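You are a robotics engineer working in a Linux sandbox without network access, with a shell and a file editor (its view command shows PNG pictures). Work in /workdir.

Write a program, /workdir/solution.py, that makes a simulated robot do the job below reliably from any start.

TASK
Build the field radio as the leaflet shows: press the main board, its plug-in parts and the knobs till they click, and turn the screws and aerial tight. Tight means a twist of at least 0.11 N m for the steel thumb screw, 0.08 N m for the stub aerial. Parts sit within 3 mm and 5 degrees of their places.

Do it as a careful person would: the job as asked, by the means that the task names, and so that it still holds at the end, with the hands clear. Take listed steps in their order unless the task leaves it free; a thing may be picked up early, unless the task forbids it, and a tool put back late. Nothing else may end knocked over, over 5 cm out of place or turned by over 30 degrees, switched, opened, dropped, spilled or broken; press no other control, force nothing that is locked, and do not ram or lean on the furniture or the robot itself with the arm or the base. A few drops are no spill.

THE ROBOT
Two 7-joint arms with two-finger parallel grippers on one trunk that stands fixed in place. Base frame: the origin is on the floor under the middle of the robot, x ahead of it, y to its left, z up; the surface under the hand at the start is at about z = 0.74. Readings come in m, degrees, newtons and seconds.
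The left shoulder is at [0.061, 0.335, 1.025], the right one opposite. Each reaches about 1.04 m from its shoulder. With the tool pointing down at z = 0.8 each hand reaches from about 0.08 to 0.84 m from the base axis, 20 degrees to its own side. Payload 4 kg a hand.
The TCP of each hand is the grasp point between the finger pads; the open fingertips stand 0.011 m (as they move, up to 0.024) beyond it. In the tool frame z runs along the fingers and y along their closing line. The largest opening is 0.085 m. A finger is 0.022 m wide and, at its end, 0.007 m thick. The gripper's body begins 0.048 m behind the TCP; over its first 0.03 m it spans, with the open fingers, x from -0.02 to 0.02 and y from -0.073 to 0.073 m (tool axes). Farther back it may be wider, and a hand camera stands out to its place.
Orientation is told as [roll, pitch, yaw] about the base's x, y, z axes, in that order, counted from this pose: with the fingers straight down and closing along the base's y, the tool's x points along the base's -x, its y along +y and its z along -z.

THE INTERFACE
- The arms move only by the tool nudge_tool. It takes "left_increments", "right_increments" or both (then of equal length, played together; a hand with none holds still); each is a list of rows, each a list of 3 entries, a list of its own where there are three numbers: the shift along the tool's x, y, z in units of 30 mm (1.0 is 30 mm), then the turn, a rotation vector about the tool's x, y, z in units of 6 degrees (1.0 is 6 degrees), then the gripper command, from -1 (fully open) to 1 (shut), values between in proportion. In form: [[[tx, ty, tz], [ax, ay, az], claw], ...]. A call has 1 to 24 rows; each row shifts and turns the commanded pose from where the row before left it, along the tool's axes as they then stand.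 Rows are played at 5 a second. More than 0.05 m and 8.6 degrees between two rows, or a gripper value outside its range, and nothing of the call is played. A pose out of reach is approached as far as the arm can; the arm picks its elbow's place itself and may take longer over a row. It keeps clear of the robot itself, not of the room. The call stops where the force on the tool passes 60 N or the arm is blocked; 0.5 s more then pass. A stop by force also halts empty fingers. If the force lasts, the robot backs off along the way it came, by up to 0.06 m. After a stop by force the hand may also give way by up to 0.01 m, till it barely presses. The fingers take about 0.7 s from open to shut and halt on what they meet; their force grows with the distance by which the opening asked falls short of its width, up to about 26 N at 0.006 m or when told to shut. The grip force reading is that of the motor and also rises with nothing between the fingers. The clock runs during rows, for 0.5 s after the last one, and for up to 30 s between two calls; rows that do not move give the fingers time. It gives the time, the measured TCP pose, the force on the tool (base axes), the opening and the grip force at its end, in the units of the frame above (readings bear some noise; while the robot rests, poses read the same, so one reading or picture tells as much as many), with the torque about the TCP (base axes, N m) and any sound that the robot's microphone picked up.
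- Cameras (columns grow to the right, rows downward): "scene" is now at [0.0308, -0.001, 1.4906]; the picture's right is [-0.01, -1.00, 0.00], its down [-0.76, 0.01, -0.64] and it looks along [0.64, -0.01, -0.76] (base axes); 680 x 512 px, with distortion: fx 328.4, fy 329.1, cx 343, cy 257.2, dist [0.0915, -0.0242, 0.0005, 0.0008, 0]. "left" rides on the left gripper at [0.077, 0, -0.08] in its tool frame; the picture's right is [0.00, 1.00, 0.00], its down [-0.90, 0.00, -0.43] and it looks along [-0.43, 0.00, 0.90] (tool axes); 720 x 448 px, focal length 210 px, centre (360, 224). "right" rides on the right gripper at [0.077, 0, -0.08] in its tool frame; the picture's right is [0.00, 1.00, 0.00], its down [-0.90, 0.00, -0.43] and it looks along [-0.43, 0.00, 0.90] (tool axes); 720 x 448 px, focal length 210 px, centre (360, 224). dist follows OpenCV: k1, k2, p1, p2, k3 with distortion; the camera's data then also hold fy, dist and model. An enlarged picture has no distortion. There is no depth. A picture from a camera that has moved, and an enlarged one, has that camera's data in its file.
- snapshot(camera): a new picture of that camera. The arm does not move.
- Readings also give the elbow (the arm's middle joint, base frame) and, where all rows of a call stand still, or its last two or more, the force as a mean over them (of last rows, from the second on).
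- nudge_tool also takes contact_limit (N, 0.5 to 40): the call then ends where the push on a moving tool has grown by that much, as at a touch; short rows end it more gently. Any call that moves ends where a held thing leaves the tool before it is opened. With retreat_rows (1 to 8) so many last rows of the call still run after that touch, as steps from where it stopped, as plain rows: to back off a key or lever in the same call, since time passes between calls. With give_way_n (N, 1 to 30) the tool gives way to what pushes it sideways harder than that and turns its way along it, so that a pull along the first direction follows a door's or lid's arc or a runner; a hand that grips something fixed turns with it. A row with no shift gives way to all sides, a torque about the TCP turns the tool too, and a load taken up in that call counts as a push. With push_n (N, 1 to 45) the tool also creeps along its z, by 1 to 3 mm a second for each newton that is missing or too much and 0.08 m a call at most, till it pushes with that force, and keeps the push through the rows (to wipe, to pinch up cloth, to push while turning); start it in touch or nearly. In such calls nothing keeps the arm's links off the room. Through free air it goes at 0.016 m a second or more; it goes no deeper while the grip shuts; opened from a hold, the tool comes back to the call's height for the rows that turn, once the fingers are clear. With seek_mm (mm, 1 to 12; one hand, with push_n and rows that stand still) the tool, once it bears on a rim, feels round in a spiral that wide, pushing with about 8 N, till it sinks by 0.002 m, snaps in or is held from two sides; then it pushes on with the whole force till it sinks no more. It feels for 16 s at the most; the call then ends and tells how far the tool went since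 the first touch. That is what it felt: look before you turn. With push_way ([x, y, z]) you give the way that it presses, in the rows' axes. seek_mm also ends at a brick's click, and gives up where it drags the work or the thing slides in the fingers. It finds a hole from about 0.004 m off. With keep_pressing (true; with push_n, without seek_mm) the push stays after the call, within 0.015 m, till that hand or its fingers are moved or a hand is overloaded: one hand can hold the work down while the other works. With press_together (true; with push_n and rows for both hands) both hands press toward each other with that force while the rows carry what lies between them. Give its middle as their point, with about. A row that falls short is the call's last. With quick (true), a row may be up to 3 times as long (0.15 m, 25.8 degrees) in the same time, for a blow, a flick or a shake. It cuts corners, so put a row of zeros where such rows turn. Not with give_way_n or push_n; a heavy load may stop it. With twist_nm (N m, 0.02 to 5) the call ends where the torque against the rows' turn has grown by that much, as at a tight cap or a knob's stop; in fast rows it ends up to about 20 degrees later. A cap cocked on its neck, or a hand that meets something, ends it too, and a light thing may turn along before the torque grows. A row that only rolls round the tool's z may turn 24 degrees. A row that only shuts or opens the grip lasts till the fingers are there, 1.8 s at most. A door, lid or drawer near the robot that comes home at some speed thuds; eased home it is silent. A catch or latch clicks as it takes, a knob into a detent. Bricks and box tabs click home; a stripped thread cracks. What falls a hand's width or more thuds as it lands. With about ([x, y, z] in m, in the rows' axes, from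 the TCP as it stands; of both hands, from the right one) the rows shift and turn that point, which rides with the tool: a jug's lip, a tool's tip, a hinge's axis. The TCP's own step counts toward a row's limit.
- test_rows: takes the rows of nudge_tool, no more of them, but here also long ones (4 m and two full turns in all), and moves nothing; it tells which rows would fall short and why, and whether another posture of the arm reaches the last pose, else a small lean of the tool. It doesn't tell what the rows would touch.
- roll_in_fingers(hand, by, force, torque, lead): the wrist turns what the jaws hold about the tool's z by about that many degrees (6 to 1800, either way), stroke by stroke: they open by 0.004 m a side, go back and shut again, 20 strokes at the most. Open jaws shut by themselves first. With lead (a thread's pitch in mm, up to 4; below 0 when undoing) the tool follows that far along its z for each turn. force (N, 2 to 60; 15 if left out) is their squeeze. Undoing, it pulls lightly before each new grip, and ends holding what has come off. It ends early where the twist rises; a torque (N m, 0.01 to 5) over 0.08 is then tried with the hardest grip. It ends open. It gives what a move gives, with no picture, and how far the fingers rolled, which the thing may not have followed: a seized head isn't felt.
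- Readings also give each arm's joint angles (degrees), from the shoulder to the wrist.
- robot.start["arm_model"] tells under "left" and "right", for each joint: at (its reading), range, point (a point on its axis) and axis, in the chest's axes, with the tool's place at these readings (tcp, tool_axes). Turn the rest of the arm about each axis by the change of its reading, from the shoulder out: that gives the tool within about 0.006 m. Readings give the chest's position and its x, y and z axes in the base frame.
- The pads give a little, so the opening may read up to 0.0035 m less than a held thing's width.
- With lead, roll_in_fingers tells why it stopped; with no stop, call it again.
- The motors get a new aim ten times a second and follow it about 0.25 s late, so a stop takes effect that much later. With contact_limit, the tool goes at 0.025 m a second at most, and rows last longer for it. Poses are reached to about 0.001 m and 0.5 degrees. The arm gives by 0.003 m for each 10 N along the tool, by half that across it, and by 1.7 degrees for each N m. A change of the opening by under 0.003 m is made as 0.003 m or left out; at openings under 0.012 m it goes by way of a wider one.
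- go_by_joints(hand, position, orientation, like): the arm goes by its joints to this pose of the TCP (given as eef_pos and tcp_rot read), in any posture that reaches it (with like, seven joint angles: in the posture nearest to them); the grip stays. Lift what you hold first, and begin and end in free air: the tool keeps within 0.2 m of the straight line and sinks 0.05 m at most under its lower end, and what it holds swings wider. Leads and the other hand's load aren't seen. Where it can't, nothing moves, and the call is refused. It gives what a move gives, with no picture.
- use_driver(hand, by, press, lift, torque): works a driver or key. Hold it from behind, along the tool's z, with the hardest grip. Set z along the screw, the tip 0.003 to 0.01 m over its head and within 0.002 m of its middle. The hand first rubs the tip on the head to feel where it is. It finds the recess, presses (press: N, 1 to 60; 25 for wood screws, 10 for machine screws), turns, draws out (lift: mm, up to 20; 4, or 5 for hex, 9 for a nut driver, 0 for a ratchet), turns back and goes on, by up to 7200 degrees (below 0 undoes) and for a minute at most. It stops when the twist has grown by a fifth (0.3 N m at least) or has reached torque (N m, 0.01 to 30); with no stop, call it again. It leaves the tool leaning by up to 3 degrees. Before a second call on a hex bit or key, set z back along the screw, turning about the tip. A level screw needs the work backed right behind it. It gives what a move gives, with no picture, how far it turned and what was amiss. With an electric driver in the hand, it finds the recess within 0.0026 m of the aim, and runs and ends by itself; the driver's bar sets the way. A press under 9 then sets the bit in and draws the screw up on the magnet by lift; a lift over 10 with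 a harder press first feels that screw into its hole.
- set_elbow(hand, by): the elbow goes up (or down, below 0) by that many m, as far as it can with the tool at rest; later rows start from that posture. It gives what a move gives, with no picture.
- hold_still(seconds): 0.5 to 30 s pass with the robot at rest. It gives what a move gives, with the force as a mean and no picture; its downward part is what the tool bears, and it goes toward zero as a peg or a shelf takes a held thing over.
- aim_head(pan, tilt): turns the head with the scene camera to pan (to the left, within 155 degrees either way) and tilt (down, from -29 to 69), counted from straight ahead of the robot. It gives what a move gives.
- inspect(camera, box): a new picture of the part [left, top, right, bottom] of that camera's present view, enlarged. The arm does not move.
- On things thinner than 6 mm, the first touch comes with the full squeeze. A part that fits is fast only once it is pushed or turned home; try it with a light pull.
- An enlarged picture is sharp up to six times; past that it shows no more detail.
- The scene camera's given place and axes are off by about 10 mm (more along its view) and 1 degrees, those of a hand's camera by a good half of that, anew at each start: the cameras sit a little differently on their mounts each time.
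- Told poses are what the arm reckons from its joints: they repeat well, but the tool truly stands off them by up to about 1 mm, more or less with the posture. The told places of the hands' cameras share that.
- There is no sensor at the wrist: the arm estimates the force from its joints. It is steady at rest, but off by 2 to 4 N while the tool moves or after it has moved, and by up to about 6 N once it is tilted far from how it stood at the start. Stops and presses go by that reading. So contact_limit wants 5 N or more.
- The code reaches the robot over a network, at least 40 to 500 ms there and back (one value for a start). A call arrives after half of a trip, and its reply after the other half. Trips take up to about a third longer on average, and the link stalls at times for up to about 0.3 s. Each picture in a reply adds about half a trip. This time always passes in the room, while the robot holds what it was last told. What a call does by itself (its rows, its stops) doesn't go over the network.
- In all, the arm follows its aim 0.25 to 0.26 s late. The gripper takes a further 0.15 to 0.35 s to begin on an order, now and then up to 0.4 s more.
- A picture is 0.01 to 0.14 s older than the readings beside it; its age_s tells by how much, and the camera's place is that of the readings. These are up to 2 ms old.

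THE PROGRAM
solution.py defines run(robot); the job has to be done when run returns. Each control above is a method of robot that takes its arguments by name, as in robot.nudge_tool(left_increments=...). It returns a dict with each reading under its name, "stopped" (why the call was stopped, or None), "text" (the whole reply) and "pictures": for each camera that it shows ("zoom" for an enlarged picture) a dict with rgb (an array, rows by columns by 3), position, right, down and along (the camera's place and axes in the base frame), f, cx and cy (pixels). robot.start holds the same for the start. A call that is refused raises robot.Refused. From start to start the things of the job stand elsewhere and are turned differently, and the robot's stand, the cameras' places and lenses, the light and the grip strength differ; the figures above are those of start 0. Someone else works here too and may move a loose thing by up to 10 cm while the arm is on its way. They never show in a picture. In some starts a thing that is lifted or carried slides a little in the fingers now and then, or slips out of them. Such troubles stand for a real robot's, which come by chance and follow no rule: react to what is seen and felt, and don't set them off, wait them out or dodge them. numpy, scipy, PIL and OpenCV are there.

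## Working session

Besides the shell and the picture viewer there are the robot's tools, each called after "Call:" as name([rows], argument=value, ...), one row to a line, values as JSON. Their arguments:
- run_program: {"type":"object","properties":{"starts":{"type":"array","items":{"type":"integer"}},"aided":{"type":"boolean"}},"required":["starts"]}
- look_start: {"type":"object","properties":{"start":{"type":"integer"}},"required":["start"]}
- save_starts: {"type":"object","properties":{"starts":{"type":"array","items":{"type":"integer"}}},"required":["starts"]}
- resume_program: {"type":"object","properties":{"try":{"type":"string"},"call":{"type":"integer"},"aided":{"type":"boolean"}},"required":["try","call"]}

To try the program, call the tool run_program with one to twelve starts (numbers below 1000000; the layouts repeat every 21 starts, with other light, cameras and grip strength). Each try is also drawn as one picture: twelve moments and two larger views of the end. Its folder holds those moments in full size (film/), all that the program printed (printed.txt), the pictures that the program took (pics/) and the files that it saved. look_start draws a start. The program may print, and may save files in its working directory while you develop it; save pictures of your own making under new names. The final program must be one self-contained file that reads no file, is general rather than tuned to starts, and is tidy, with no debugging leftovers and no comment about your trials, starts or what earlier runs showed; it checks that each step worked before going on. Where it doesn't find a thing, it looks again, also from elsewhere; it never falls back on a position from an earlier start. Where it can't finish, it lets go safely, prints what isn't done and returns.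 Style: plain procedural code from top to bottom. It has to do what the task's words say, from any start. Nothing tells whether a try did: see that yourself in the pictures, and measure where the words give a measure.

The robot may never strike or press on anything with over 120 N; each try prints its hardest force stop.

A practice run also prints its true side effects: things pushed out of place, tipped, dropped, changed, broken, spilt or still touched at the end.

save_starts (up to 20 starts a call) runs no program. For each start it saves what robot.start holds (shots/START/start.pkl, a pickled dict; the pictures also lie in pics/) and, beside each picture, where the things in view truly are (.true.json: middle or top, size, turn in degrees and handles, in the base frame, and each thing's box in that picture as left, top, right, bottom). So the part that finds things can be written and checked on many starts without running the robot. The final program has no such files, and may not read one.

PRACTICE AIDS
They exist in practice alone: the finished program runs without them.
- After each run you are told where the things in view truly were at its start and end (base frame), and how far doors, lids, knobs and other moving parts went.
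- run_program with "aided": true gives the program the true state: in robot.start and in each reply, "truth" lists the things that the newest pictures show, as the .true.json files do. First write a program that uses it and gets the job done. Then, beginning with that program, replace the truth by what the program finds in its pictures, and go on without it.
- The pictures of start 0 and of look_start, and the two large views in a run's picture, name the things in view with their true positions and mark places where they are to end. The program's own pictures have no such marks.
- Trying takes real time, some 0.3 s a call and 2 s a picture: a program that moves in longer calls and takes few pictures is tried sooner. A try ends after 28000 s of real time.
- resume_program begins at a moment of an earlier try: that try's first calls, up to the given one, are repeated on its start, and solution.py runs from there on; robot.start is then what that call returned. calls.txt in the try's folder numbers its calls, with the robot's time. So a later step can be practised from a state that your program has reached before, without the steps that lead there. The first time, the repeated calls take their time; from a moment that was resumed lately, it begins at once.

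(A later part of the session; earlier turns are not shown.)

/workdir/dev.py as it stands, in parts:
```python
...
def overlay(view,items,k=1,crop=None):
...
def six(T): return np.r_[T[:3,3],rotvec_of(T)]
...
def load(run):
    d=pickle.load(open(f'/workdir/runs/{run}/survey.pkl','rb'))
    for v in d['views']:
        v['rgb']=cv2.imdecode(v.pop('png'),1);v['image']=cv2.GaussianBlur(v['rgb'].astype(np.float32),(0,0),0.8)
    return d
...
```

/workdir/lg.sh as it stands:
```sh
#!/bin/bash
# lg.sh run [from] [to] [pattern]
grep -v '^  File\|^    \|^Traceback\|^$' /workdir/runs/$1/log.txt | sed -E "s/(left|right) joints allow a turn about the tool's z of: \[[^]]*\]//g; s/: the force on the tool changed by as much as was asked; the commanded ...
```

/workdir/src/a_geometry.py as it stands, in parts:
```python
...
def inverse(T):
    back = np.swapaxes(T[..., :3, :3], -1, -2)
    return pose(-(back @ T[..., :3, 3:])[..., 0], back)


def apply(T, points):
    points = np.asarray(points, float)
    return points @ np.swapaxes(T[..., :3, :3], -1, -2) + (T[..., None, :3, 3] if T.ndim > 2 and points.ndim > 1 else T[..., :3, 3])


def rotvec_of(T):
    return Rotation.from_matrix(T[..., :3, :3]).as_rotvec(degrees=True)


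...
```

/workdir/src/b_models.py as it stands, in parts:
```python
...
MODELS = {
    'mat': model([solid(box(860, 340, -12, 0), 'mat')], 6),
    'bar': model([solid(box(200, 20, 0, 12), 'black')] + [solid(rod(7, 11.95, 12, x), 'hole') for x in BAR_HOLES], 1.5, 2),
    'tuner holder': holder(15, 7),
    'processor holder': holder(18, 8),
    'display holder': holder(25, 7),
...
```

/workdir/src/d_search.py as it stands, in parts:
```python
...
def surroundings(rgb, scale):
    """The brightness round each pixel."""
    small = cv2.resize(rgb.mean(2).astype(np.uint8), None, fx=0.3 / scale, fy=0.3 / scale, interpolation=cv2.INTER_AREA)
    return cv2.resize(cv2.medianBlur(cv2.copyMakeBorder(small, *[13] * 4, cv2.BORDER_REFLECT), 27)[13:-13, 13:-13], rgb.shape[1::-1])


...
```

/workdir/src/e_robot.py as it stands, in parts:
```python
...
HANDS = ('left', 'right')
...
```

View /workdir/start0/pics/000_scene.png

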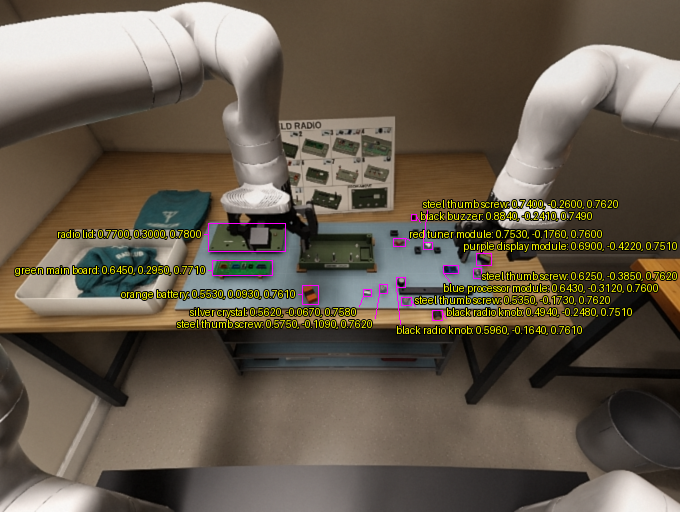

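```bash
cd /workdir; cat mont.py; cat >> dev.py <<'EOF'
def loadk(path):
    d=pickle.load(open(path,'rb'))
    for v in d['views']:
        v['rgb']=cv2.imdecode(v.pop('png'),1);v['mask']=cv2.imdecode(v['mask'],0)
        v['image']=cv2.GaussianBlur(v['rgb'].astype(np.float32),(0,0),0.8);v['around']=surroundings(v['rgb'],v['scale'])
        if v.get('load'): v['load']=({'kind':v['load'][0],'model':MODELS[v['load'][0]]},v['load'][1])
    return d
def six_of(D, at):
    return np.r_[apply(D, at) - at, rotvec_of(D)].round(1)
def save(name,ims,cols=2):
    h=max(i.shape[0] for i in ims);w=max(i.shape[1] for i in ims);rows=-(-len(ims)//cols)
    out=np.zeros((h*rows,w*cols,3),np.uint8)
    for n,i in enumerate(ims): out[n//cols*h:n//cols*h+i.shape[0],n%cols*w:n%cols*w+i.shape[1]]=i
    cv2.imwrite(f'/workdir/v/{name}.png',out[...,::-1])
def label(im,text,y=14):
    im=np.ascontiguousarray(im);cv2.putText(im,text,(3,y),0,0.42,(0,0,0),3);cv2.putText(im,text,(3,y),0,0.42,(255,255,0),1);return im
def shade(v,im):
    im=im.copy();im[v['mask']>0]=im[v['mask']>0]*0.6+np.array([60,0,0]);return im
EOF
cat > t24.py <<'EOF'
from dev import *
import sys
ims=[]
for f in sys.argv[1:]:
    d=loadk(glob.glob(f'runs/{f}*')[0])
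    for v in d['views']:
        ims.append(label(shade(v,overlay(v,[(MODELS[d['kind']],d['T'])])),f))
save('a',ims)
EOF
export OMP_NUM_THREADS=1 OPENBLAS_NUM_THREADS=1; python t24.py 012_start4/k/0301 012_start4/k/0093
```

```text
import sys
from PIL import Image
def mont(files,out,cols=2,scale=1.0):
    ims=[Image.open(f).convert('RGB') if isinstance(f,str) else Image.fromarray(f) for f in files]
    ims=[i.resize((int(i.width*scale),int(i.height*scale)),Image.LANCZOS) if scale!=1 else i for i in ims]
    w=max(i.width for i in ims);h=max(i.height for i in ims)
    rows=(len(ims)+cols-1)//cols
    m=Image.new('RGB',(w*cols,h*rows))
    for k,i in enumerate(ims): m.paste(i,((k%cols)*w,(k//cols)*h))
    m.save(out)
if __name__=='__main__':
    mont(sys.argv[4:],sys.argv[1],int(sys.argv[2]),float(sys.argv[3]))
```

View /workdir/v/a.png

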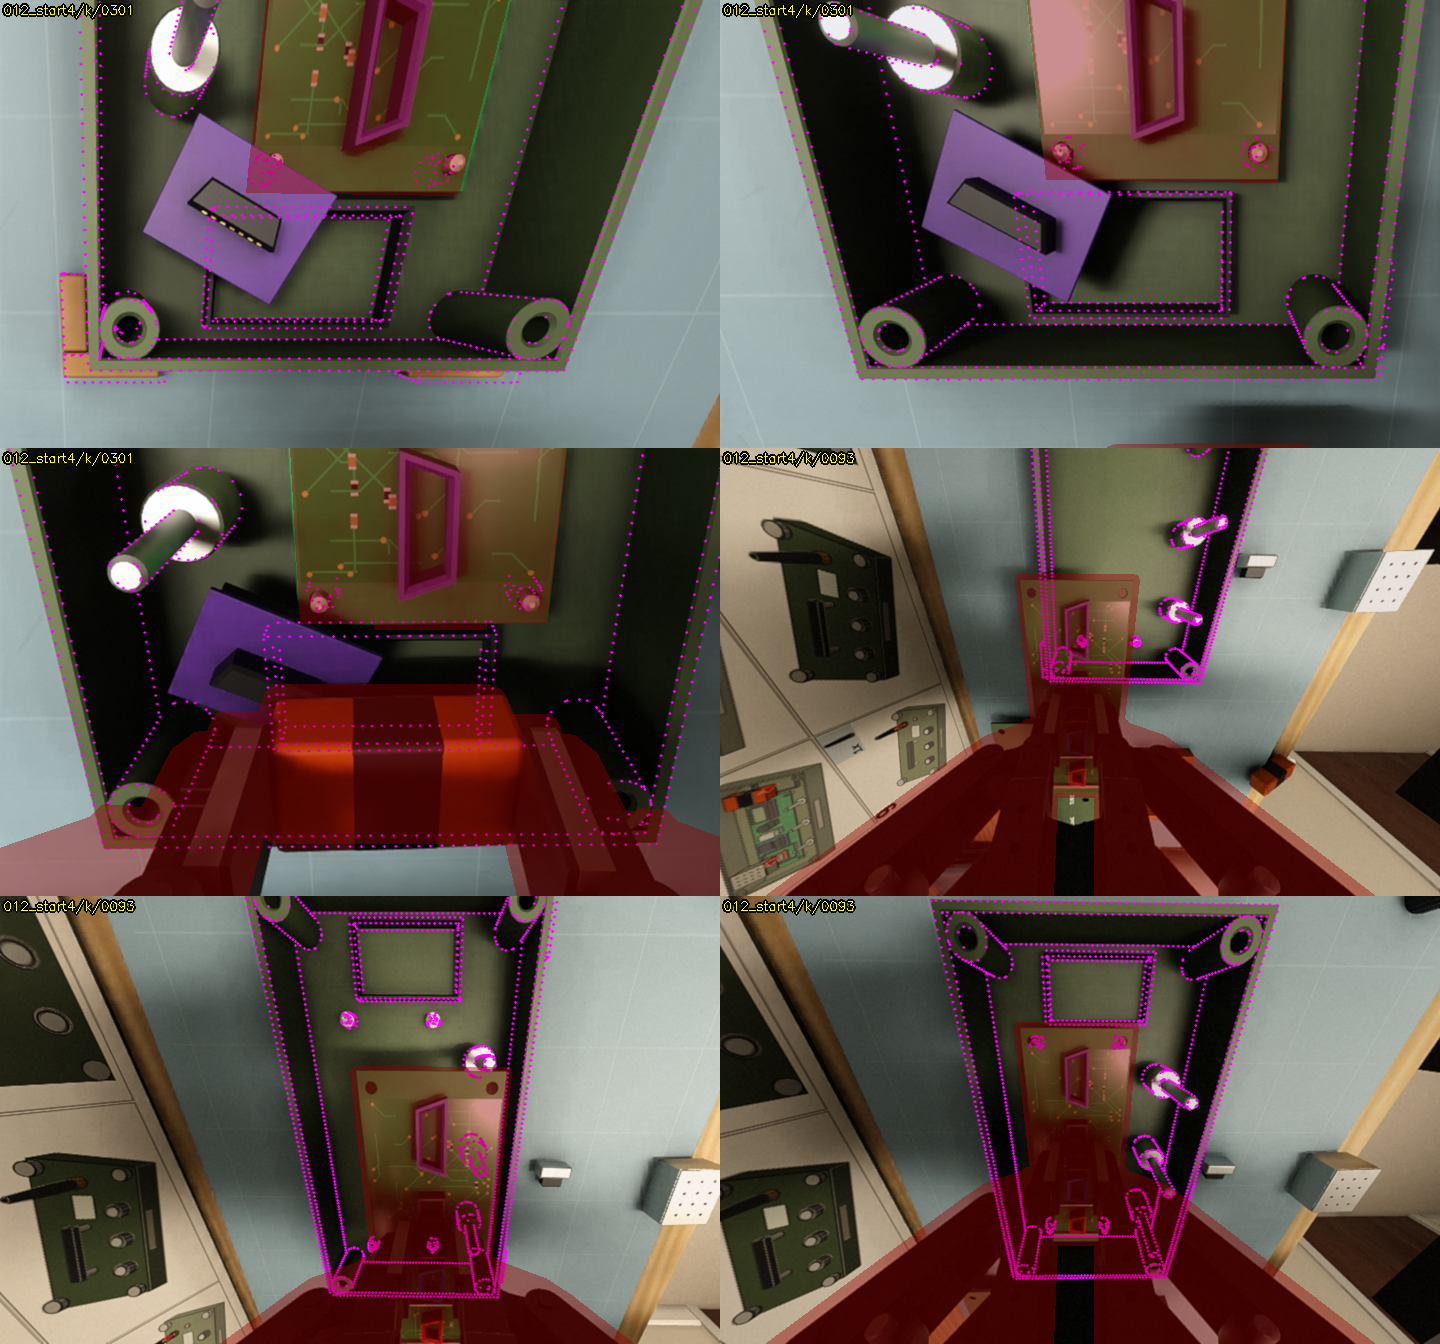

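```bash
cd /workdir; cat t23.py; ls shots | tr '\n' ' '; cat > t25.py <<'EOF'
import json,glob,numpy as np
for s in range(21):
    seen={}
    for f in glob.glob(f'shots/{s}/**/*.true.json',recursive=True):
        d=json.load(open(f))
        for t in (d if isinstance(d,list) else d.get('things',d)):
            seen[t['name']+str(np.round(t['centre'],2))]=t
    out=[]
    for t in sorted(seen.values(),key=lambda t:t['name'].split()[-1]):
        n=[w for w in ('battery','tuner','processor','display','crystal','buzzer','shield','screw','knob','aerial','lid') if w in t['name']]
        if n: out.append(f"{n[0][:3]}({t['centre'][0]*1000:.0f},{t['centre'][1]*1000:.0f},{t['centre'][2]*1000-700:.0f}|{t.get('tilt')})")
    print(s,' '.join(out))
EOF
python t25.py
```

```text
from dev import *
import time,sys,dev
res=pickle.load(open('loc.pkl','rb'))
dev.log=lambda *a: LOG.append(a)
for r in [RUNS[int(i)] for i in sys.argv[1:]] or RUNS:
    things=res[r][2];cal=pickle.load(open('cal.pkl','rb'))[r]
    job={'things':[new_thing(k,T) for k,T in things],'held':dict.fromkeys(HANDS),'beyond':{h:[] for h in HANDS}}
    C=named(job,'case')[0]['pose'];mat=shift(*(C@shift(0,-20,0))[:3,3])@spin(-90);job['mat']=mat
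    g=np.full(PLAN_SIZE,mat[2,3]-12,np.float32);c,h=imprint(MODELS['mat'],mat);g[c]=h;job['ground']=g
    out=[]
    for kind,(base,seats) in SEATS.items():
        seats=list(seats)
        for th in named(job,kind):
            B=named(job,base)[0]['pose'];S=np.concatenate([twins_of(th['model'],B@s) for s in seats]);LOG=[];t0=time.time()
            try:
                p=plan_for(job,th,S);rt=LOG[-1][3]
                out.append(f"{kind}:{p['cost']:.1f}"+''.join(f"{'/' if i%2==0 else '>'}{x[0][0] if i%2==0 else ''}{x[2]}" for i,x in enumerate(rt))+f"({time.time()-t0:.0f}s)")
                i=np.argmin([np.linalg.norm((B@s)[:3,3]-rt[-1][1]) for s in seats])
            except Trouble as e: out.append(f"{kind}:FAIL({time.time()-t0:.0f}s)@{middle_of(th).round()}");i=0
            put(th,B@seats.pop(i))
    print(r,' '.join(out),flush=True)
0 1 10 11 12 13 14 15 16 17 18 19 2 3 4 5 6 7 8 9 0 bat(553,93,61|0) buz(884,-241,49|180) cry(562,-67,58|90) kno(596,-164,61|0) kno(494,-248,51|90) kno(823,-376,61|0) lid(770,300,80|0) tun(753,-176,60|0) pro(643,-312,60|0) dis(690,-422,51|13) scr(575,-109,62|90) scr(535,-173,62|90) scr(625,-385,62|90) scr(740,-260,62|90) shi(799,126,62|0)
1 aer(680,-360,99|0) bat(583,332,61|0) cry(543,24,58|90) kno(613,-183,61|0) kno(593,-105,61|0) kno(717,-170,61|0) lid(770,300,80|0) tun(556,-58,60|0) pro(811,-93,60|0) dis(841,-329,61|0) scr(567,-165,67|0) scr(519,-204,62|90) scr(731,-387,62|90) scr(587,-280,64|103) shi(506,-314,59|26)
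2 bat(596,136,61|0) buz(613,-238,61|0) cry(724,-269,58|90) kno(653,-43,61|0) kno(531,-69,61|0) kno(488,29,51|90) lid(770,400,80|0) tun(896,-112,48|180) pro(616,-291,60|0) dis(755,-195,61|0) scr(570,-9,62|90) scr(540,-149,62|90) scr(615,81,62|90) scr(768,-19,62|90) shi(622,-164,62|0)
3 bat(536,385,61|0) buz(583,122,61|0) cry(575,-264,58|90) kno(533,-1,61|0) kno(516,-74,61|0) kno(777,-285,61|0) lid(770,400,80|0) tun(630,-198,60|0) pro(669,-41,60|0) dis(522,-215,61|0) scr(614,-120,62|90) scr(661,-82,62|90) scr(801,-84,65|105) scr(846,-235,62|90) shi(524,57,62|0)
4 bat(509,320,59|24) buz(604,-417,49|180) cry(611,97,58|90) kno(551,-62,61|0) kno(637,-196,61|0) kno(835,-133,61|0) lid(770,350,80|0) tun(727,-103,60|0) pro(869,-279,50|22) dis(760,-321,61|0) scr(542,-167,62|90) scr(662,-114,62|90) scr(493,-45,48|65) scr(846,-333,62|90) shi(522,107,62|0)
5 bat(568,398,61|0) buz(696,-225,61|0) cry(501,-186,49|56) kno(635,-135,61|0) kno(591,-125,61|0) kno(760,-123,61|0) lid(770,400,80|0) tun(806,51,60|0) pro(804,151,60|0) dis(636,-272,61|0) scr(513,-40,62|90) scr(559,-6,62|90) scr(586,88,62|90) scr(716,-319,53|104) shi(835,-261,62|0)
6 bat(570,434,61|0) buz(807,-115,61|0) cry(775,-195,58|90) kno(654,29,61|0) kno(624,-15,61|0) kno(608,105,61|0) lid(770,450,80|0) tun(799,22,60|0) pro(640,-157,60|0) dis(717,-277,50|27) scr(553,18,62|90) scr(590,-92,62|90) scr(526,-143,62|90) scr(639,-220,62|90) shi(503,186,58|23)
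7 bat(570,108,61|0) buz(801,-228,61|0) cry(527,10,58|90) kno(640,-182,61|0) kno(495,-181,51|90) kno(817,-355,61|0) lid(770,350,80|0) tun(595,-229,60|0) pro(741,-189,63|18) dis(714,-100,61|0) scr(507,-10,48|64) scr(592,-134,62|90) scr(664,-278,62|90) scr(726,-335,62|90) shi(812,1,62|0)
8 bat(587,177,61|0) buz(834,-16,61|0) cry(825,28,58|90) kno(611,-100,61|0) kno(526,-108,61|0) kno(683,-267,61|0) lid(770,350,80|0) tun(599,5,60|0) pro(768,-268,61|23) dis(635,-300,61|0) scr(543,-197,62|90) scr(662,-193,62|90) scr(721,-221,64|103) scr(557,-324,62|90) shi(779,-368,60|30)
9 bat(569,337,61|0) buz(678,-298,61|0) cry(891,-406,46|90) kno(659,-259,61|0) kno(526,-173,61|0) kno(565,-47,61|0) lid(770,300,80|0) tun(608,-316,60|0) pro(848,-334,60|0) dis(747,-209,61|0) scr(653,-188,62|90) scr(605,-182,62|90) scr(711,-123,62|90) scr(738,-294,64|103) shi(726,-357,62|0)
10 bat(516,374,61|0) buz(599,-147,61|0) cry(732,76,58|90) kno(659,57,61|0) kno(609,-47,61|0) kno(781,-223,49|0) lid(770,500,80|0) tun(497,-73,48|0) pro(684,-78,60|0) dis(784,55,61|33) scr(527,1,62|90) scr(600,91,62|90) scr(664,-19,62|90) scr(827,-192,62|90) shi(711,-217,60|26)
11 bat(490,169,53|90) buz(532,-157,61|0) cry(738,-179,58|90) kno(518,91,61|0) kno(543,37,61|0) kno(483,-231,49|180) lid(770,500,80|0) tun(622,-207,60|0) pro(788,-145,62|26) dis(825,107,61|0) scr(591,-14,62|90) scr(544,-6,62|90) scr(582,113,62|90) scr(723,-128,62|90) shi(596,257,62|0)
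12 bat(561,36,61|0) buz(652,-247,61|0) cry(517,-345,58|90) kno(490,-176,51|88) kno(610,-161,61|0) kno(815,19,61|0) lid(770,350,80|0) tun(835,-331,60|0) pro(846,-193,60|0) dis(780,-322,61|0) scr(582,-73,62|90) scr(641,-116,62|90) scr(729,-158,62|90) scr(722,-304,62|90) shi(516,-247,62|0)
13 bat(536,199,61|0) buz(568,34,61|0) cry(552,69,58|90) kno(653,-158,61|0) kno(520,-180,61|0) kno(587,-345,61|0) lid(770,350,80|0) tun(802,129,60|0) pro(519,-328,60|0) dis(801,6,61|0) scr(600,-124,62|90) scr(616,-51,62|90) scr(816,-249,62|90) scr(662,-244,62|90) shi(766,-348,62|0)
14 bat(561,390,61|0) buz(839,-61,61|0) cry(649,-161,58|90) kno(632,-112,61|0) kno(601,-56,61|0) kno(639,-256,61|0) lid(770,400,80|0) tun(586,201,60|0) pro(820,-114,62|14) dis(747,-134,62|39) scr(548,-147,65|104) scr(566,-13,62|90) scr(535,159,62|90) scr(802,-264,62|90) shi(742,-222,62|0)
15 aer(680,-360,99|0) bat(559,-48,61|0) buz(751,-272,61|0) kno(564,-107,61|0) kno(648,-158,61|0) kno(497,-342,51|90) lid(770,300,80|0) tun(553,16,60|0) pro(836,-245,60|0) dis(603,-428,49|32) scr(530,-170,62|90) scr(530,-246,62|90) scr(711,-373,62|90) scr(733,-322,62|90) shi(800,-118,62|0)
16 bat(561,39,61|0) buz(667,-82,61|0) cry(603,158,58|90) kno(649,-20,61|0) kno(503,-35,51|90) kno(732,-46,61|0) lid(770,400,80|0) tun(799,46,60|0) pro(842,-155,60|0) dis(699,-188,61|32) scr(521,-104,62|90) scr(573,-26,62|90) scr(567,113,62|90) scr(633,-223,62|90) shi(783,-289,62|0)
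17 bat(503,32,57|20) buz(850,-183,61|0) cry(744,-111,58|90) kno(643,-65,61|0) kno(602,-84,61|0) kno(516,-201,61|0) lid(770,400,80|0) tun(707,-147,61|29) pro(724,-308,60|0) dis(798,-272,61|0) scr(575,-15,62|90) scr(539,-76,62|90) scr(593,-210,62|90) scr(601,-290,62|90) shi(596,104,62|0)
18 bat(517,437,61|0) buz(549,115,61|0) cry(539,157,58|90) kno(484,39,49|180) kno(604,-38,61|0) kno(745,-89,61|0) lid(770,500,80|0) tun(757,-205,60|0) pro(824,247,60|0) dis(841,-171,61|0) scr(651,27,62|90) scr(581,61,62|90) scr(561,212,62|90) scr(493,-77,52|180) shi(629,-94,62|0)
19 bat(575,353,61|0) buz(523,-257,61|0) cry(854,-127,58|90) kno(621,-60,61|0) kno(610,-139,61|0) kno(834,49,61|0) lid(770,400,80|0) tun(777,-284,60|0) pro(848,-265,60|0) dis(607,-297,61|0) scr(518,-135,62|90) scr(638,-18,62|90) scr(703,-374,50|90) scr(549,62,62|90) shi(559,220,62|0)
20 
```

```bash
cd /workdir; export OMP_NUM_THREADS=1 OPENBLAS_NUM_THREADS=1; ls runs/012_*/k | grep -E "radio|bar|runs" | tr '\n' ' '; python t24.py 012_start4/k/0221 012_start9/k/0$(ls runs/012_start9/k | grep radio_lid | sed -n 2p | cut -c2-4)
```

```text
runs/012_start13/k: 0090_radio_case.pkl 0093_radio_case.pkl 0148_bar_bar.pkl 0151_bar_bar.pkl 0182_radio_lid.pkl 0185_radio_lid.pkl 0242_bar_bar.pkl 0245_bar_bar.pkl runs/012_start4/k: 0090_radio_case.pkl 0093_radio_case.pkl 0153_radio_board.pkl 0156_radio_board.pkl 0218_radio_board.pkl 0221_radio_board.pkl 0298_radio_case.pkl 0301_radio_case.pkl 0359_radio_board.pkl 0362_radio_board.pkl runs/012_start5/k: 0090_radio_case.pkl 0093_radio_case.pkl 0124_radio_board.pkl 0127_radio_board.pkl 0287_radio_board.pkl 0290_radio_board.pkl 0341_radio_case.pkl 0344_radio_case.pkl 0377_radio_board.pkl 0380_radio_board.pkl runs/012_start9/k: 0091_radio_case.pkl 0094_radio_case.pkl 0128_bar_bar.pkl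 0131_bar_bar.pkl 0155_radio_lid.pkl 0158_radio_lid.pkl 0231_radio_lid.pkl 0234_radio_lid.pkl 0267_radio_lid.pkl 0270_radio_lid.pkl 
```

View /workdir/v/a.png

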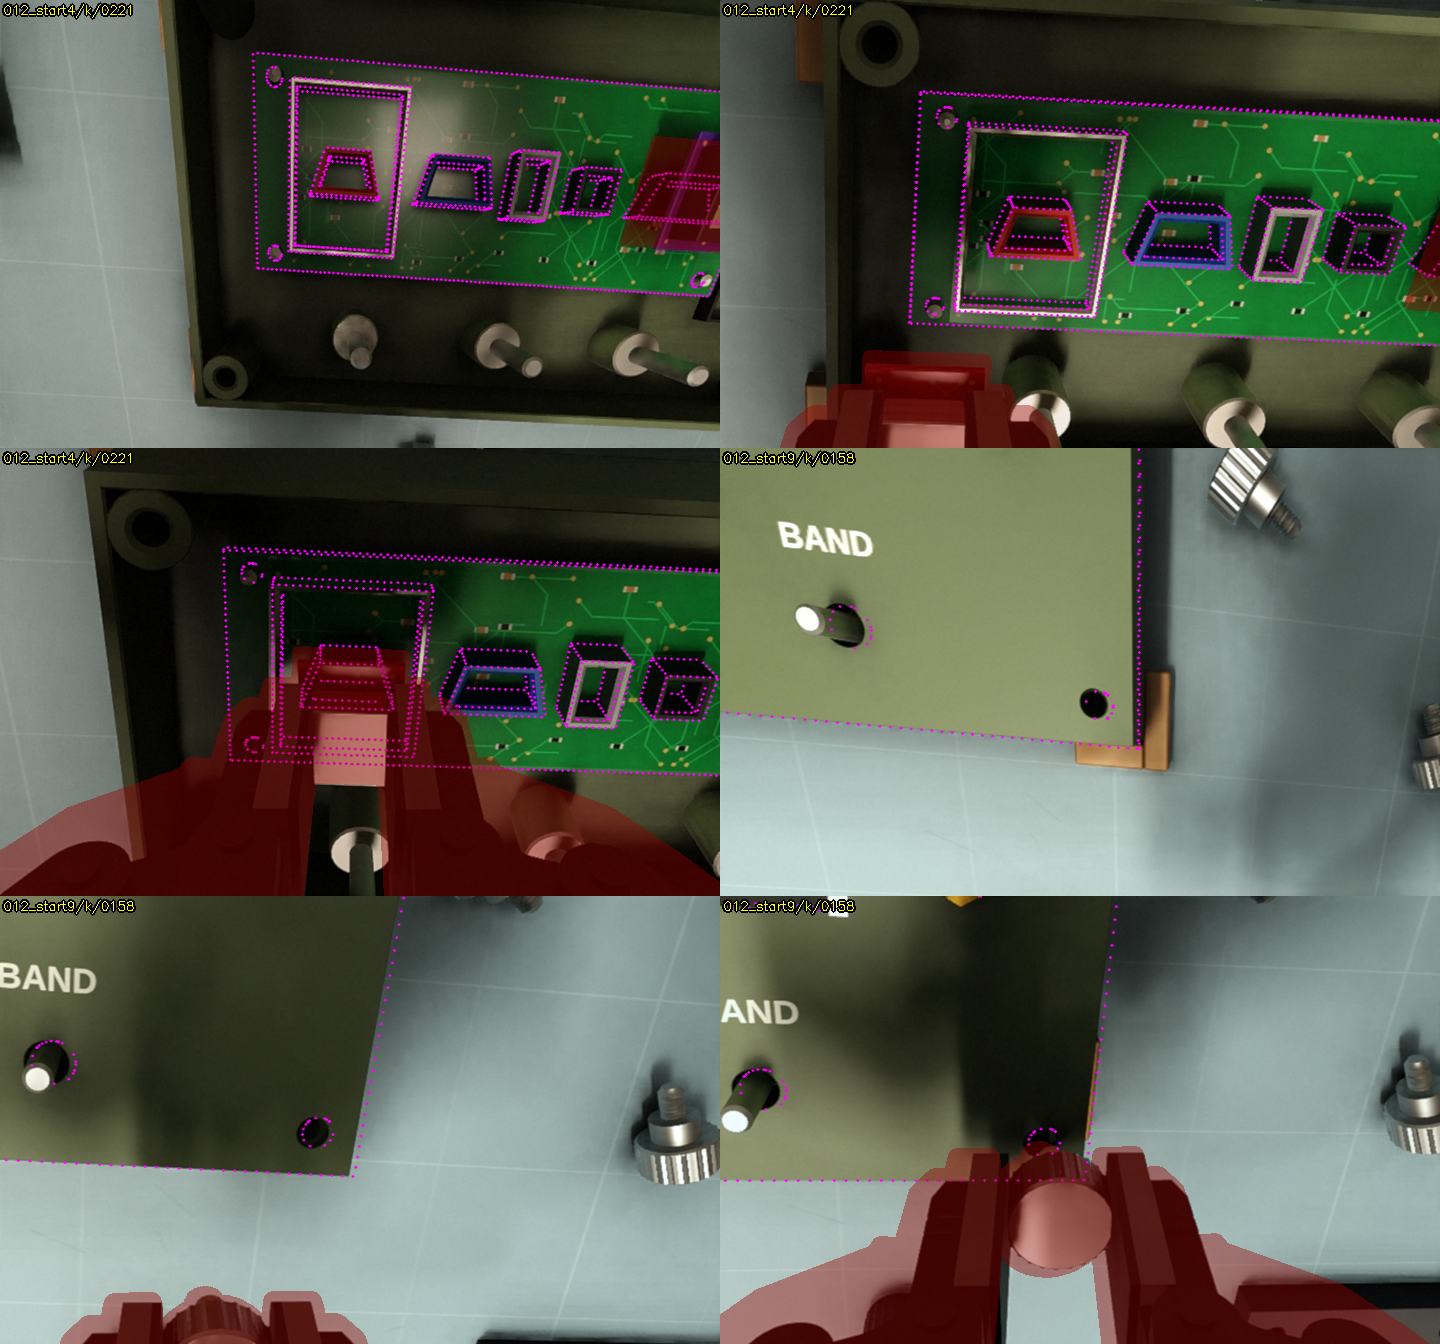

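```bash
cd /workdir; export OMP_NUM_THREADS=1 OPENBLAS_NUM_THREADS=1; cat > t26.py <<'EOF'
from dev import *
import sys
ims=[]
for f in sorted(glob.glob('runs/012_start*/k/*held*')):
    d=loadk(f);v=d['views'][0];m=MODELS[d['kind']]
    if d['kind'] not in sys.argv[1:]: continue
    im=overlay(v,[(m,d['T']),(m,d['before'])]);im=im[:,110:610]
    ims.append(label(cv2.resize(im,None,fx=0.58,fy=0.58,interpolation=cv2.INTER_AREA),f[14:-4].replace('/k/',' ').replace('held_','')))
print(len(ims));save('a',ims[:25],5)
EOF
python t26.py screw buzzer knob aerial lid crystal
```

```text
33
```

View /workdir/v/a.png

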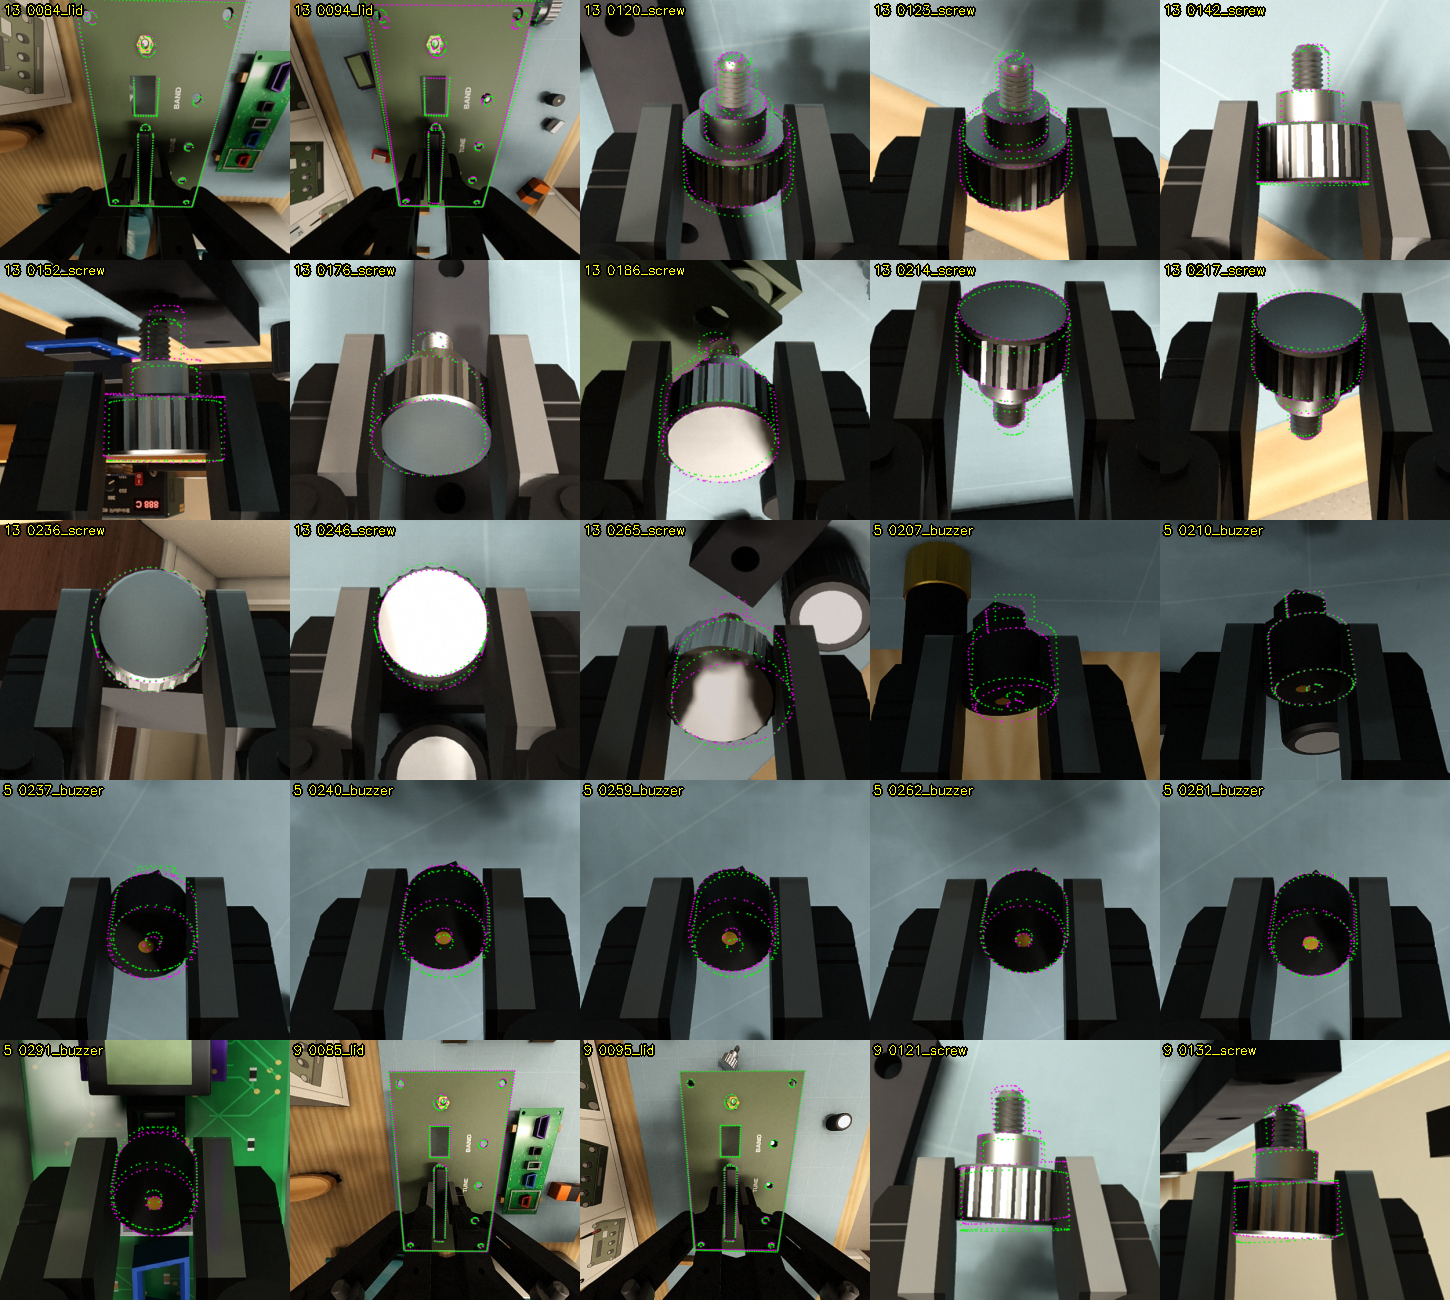

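```bash
cd /workdir; export OMP_NUM_THREADS=1 OPENBLAS_NUM_THREADS=1; ./lg.sh 012_start13 69 110 | cut -c1-200; cat > t24.py <<'EOF'
from dev import *
import sys
ims=[]
for f in sys.argv[1:]:
    d=loadk(glob.glob(f'runs/{f}*')[0])
    for v in d['views']:
        ims.append(label(shade(v,overlay(v,[(MODELS[d['kind']],d['T'])])),f))
save('a',ims)
EOF
python t24.py 012_start13/k/0077 012_start13/k/0084 012_start13/k/0093
```

```text
[69 86s] [(case, [703, 69, 777], 0), (lid, [769, 354, 787], 497), (bar, [566, -205, 756], 391), (battery, [534, 197, 763], 234), (processor, [518, -329, 760], 213), (display, [800, 6, 761], 193), (tun
[69 86s] CHECKPOINT survey cpu 53
[69 86s] route lid 1.0 [(left, [769, 354, 766], 0), (left, [703, 69, 783], 0)]
[77 128s] close lid 960 [4.8 1.5]
[77 128s] route lid 2.0 [(left, [773, 353, 765], 1), (left, [703, 69, 783], 0)]
[81 134s] {contact_limit: 10} z 831.9 F [-0.9 0.2 0. ] w 25.6 | 
[82 135s] pick lid left short -1.0 width 12.2 13.2 lean 1.0
[84 137s] held lid [0.2 0.17 0.18 0.22 0.22] [ 0.3 -0.1 -0.4 0.4 0.1 0. ]
[84 137s] route lid 0.0 [(left, [0, 0, 0], 0), (left, [703, 69, 783], 1)]
[90 141s] radio case 140 0.91 [ 6.3 2.2 2.3 0.1 -1.6 1.1]
[93 144s] radio case 104 0.76 [ 2.3 0. -3.4 0. 1. 0. ]
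[94 144s] held lid [0.21 0.27 0.3 0.24 0.18] [-0.3 0. 4.1 -0.9 -1.5 -0.5]
[95 147s] CHECKPOINT lid lined up left cpu 57
[95 147s] home [720.59 77.51 831.94] lean 1.75 base [711.47 71.46 750.19]
[96 147s] TRUTH [(radio lid, [712, 68, 819], -89, 1)]
[97 149s] {contact_limit: 6} z 848.7 F [-1.3 0.5 -3.5] w 12.7 | stopped in row 3 (left hand)
[97 149s] SHORT 16.06
[98 151s] {push_n: 10} z 848.0 F [-1.8 0.5 -2.8] w 12.7 | 
[98 151s] SHORT 14.06
[99 154s] {push_n: 18} z 846.0 F [-0.2 0.5 6.9] w 13.2 | 
[99 154s] SHORT 8.76
[100 156s] {push_n: 26} z 840.7 F [-0.8 1.4 15.7] w 14.4 | 
[100 156s] SHORT 8.76
[101 158s] {push_n: 34} z 840.7 F [-5.4 3.1 23.8] w 14.4 | 
[101 158s] SHORT -0.73
[105 162s] TRUTH [(radio lid, [715, 68, 811], -90, 8)]
[105 162s] CHECKPOINT lid done cpu 57
[105 162s] route screw 15.5 [(right, [603, -113, 759], 25), (right, [551, -28, 761], 20), (right, [551, -28, 761], 40), (right, [566, -235, 753], 50), (right, [566, -235, 753], 1), (right, [663, -29, 
```

View /workdir/v/a.png

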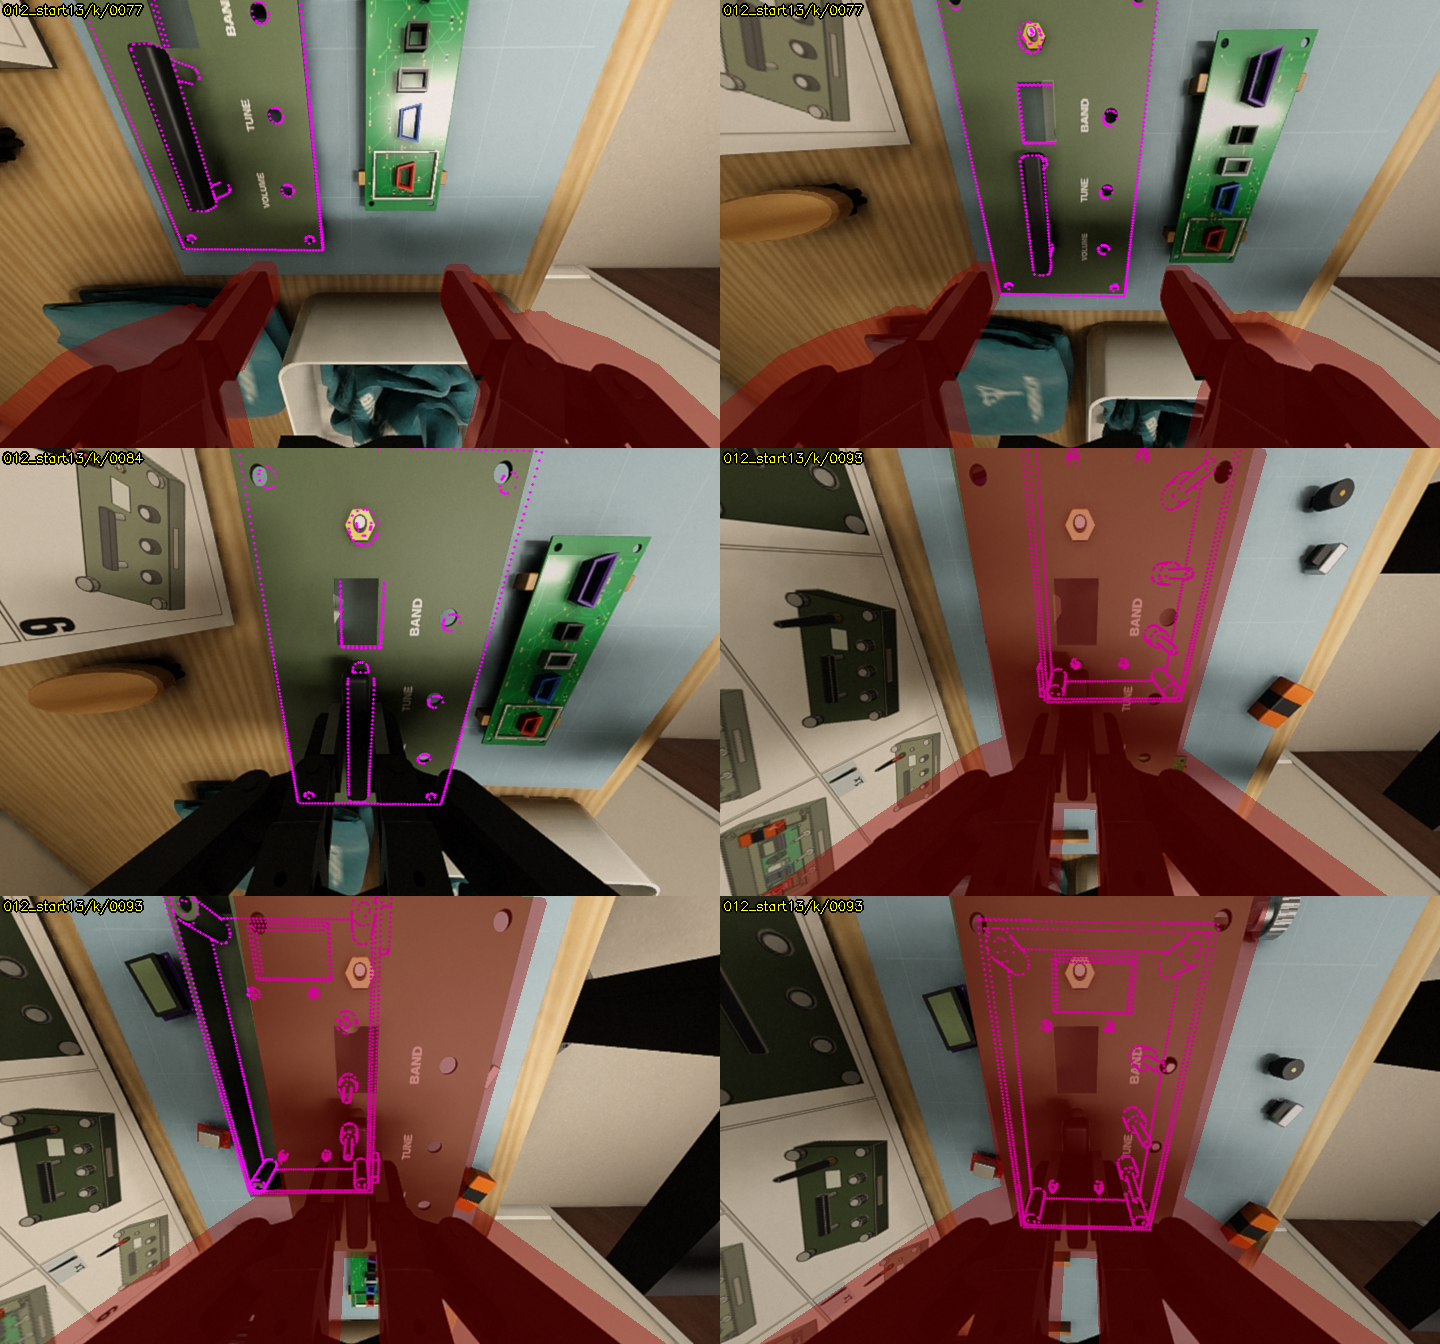

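```bash
cd /workdir; export OMP_NUM_THREADS=1 OPENBLAS_NUM_THREADS=1; cat > t27.py <<'EOF'
from dev import *
import sys
for run in ('012_start4','012_start5','012_start9','012_start13'):
    job=pickle.load(open(sorted(glob.glob(f'runs/{run}/ck_*'))[0],'rb'))[0]
    print(run,{h:six(job['lens'][h]['error']) for h in HANDS})
    D=[]
    for f in sorted(glob.glob(f'runs/{run}/k/*')):
        d=pickle.load(open(f,'rb'))
        for v in d['views']:
            D.append(six(inverse(v['tool'])@v['told']@inverse(job['lens'][v['hand']]['told'])))
    D=np.abs(D);print(len(D),np.percentile(D,[50,90,100],axis=0))
EOF
python t27.py; grep -m3 -B1 -A3 inspect runs/012_start4/texts.txt | cut -c1-300; cat runs/012_start4/pics/$(ls runs/012_start4/pics | grep json | sed -n 30p)
```

```text
012_start4 {'left': array([ 1.68,  1.69, -6.99, -0.45, -0.1 ,  0.09]), 'right': array([-1.24, -0.22, -1.39,  0.12, -0.04, -0.6 ])}
103 [[1.22 0.91 0.24 0.09 0.13 0.03]
 [3.28 1.37 0.97 0.17 0.22 0.09]
 [3.5  2.18 3.11 0.29 0.43 0.24]]
012_start5 {'left': array([ 5.94,  1.18, -7.64,  0.17,  0.01,  0.39]), 'right': array([-1.01,  0.53, -8.26, -0.03, -0.32, -0.36])}
117 [[0.66 1.16 0.25 0.09 0.05 0.04]
 [1.93 1.55 0.62 0.23 0.16 0.11]
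 [2.82 2.09 1.16 0.44 0.24 0.59]]
012_start9 {'left': array([-5.2 ,  3.34, -6.54, -0.26, -0.17,  0.09]), 'right': array([ -4.25,  -1.4 , -12.51,  -0.26,   0.24,   0.55])}
89 [[0.57 2.69 0.29 0.17 0.05 0.08]
 [1.54 3.5  0.74 0.27 0.1  0.13]
 [2.32 4.87 2.13 0.38 0.16 0.24]]
012_start13 {'left': array([ 0.08,  2.71,  8.26,  0.26,  0.16, -1.03]), 'right': array([-0.95, -0.12, -6.91,  0.12,  0.06, -0.23])}
87 [[2.19 0.64 0.49 0.15 0.07 0.05]
 [3.33 1.76 1.13 0.25 0.18 0.13]
 [4.91 2.12 2.09 0.32 0.32 0.18]]
head pan, tilt: [1.4, 50.2]
6 inspect {'camera': 'left', 'box': [193, 79, 572, 315]} 1.90 times; it has an f, cx and cy of its own
7 test_rows {} every row is in reach
8 nudge_tool {} time: 20.5
left_eef_pos: [0.7056, 0.0715, 0.8749]
--
head pan, tilt: [1.4, 50.2]
10 inspect {'camera': 'left', 'box': [171, 82, 550, 318]} 1.90 times; it has an f, cx and cy of its own
11 test_rows {} every row is in reach
12 nudge_tool {} time: 26.4
left_eef_pos: [0.5412, 0.117, 0.8927]
--
head pan, tilt: [1.4, 50.2]
13 inspect {'camera': 'left', 'box': [299, 62, 509, 193]} 3.42 times; it has an f, cx and cy of its own
14 inspect {'camera': 'left', 'box': [190, 213, 532, 426]} 2.10 times; it has an f, cx and cy of its own
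15 snapshot {'camera': 'left'} taken
16 test_rows {} every row is in reach
{"position": [0.5112, -0.3339, 1.0376], "right": [0.0005, -1.0, -0.0037], "down": [-0.986, 0.0001, -0.1667], "along": [0.1667, 0.0037, -0.986], "f": 691.8, "cx": 353.4, "cy": 517.2, "age_s": 0.029}
```

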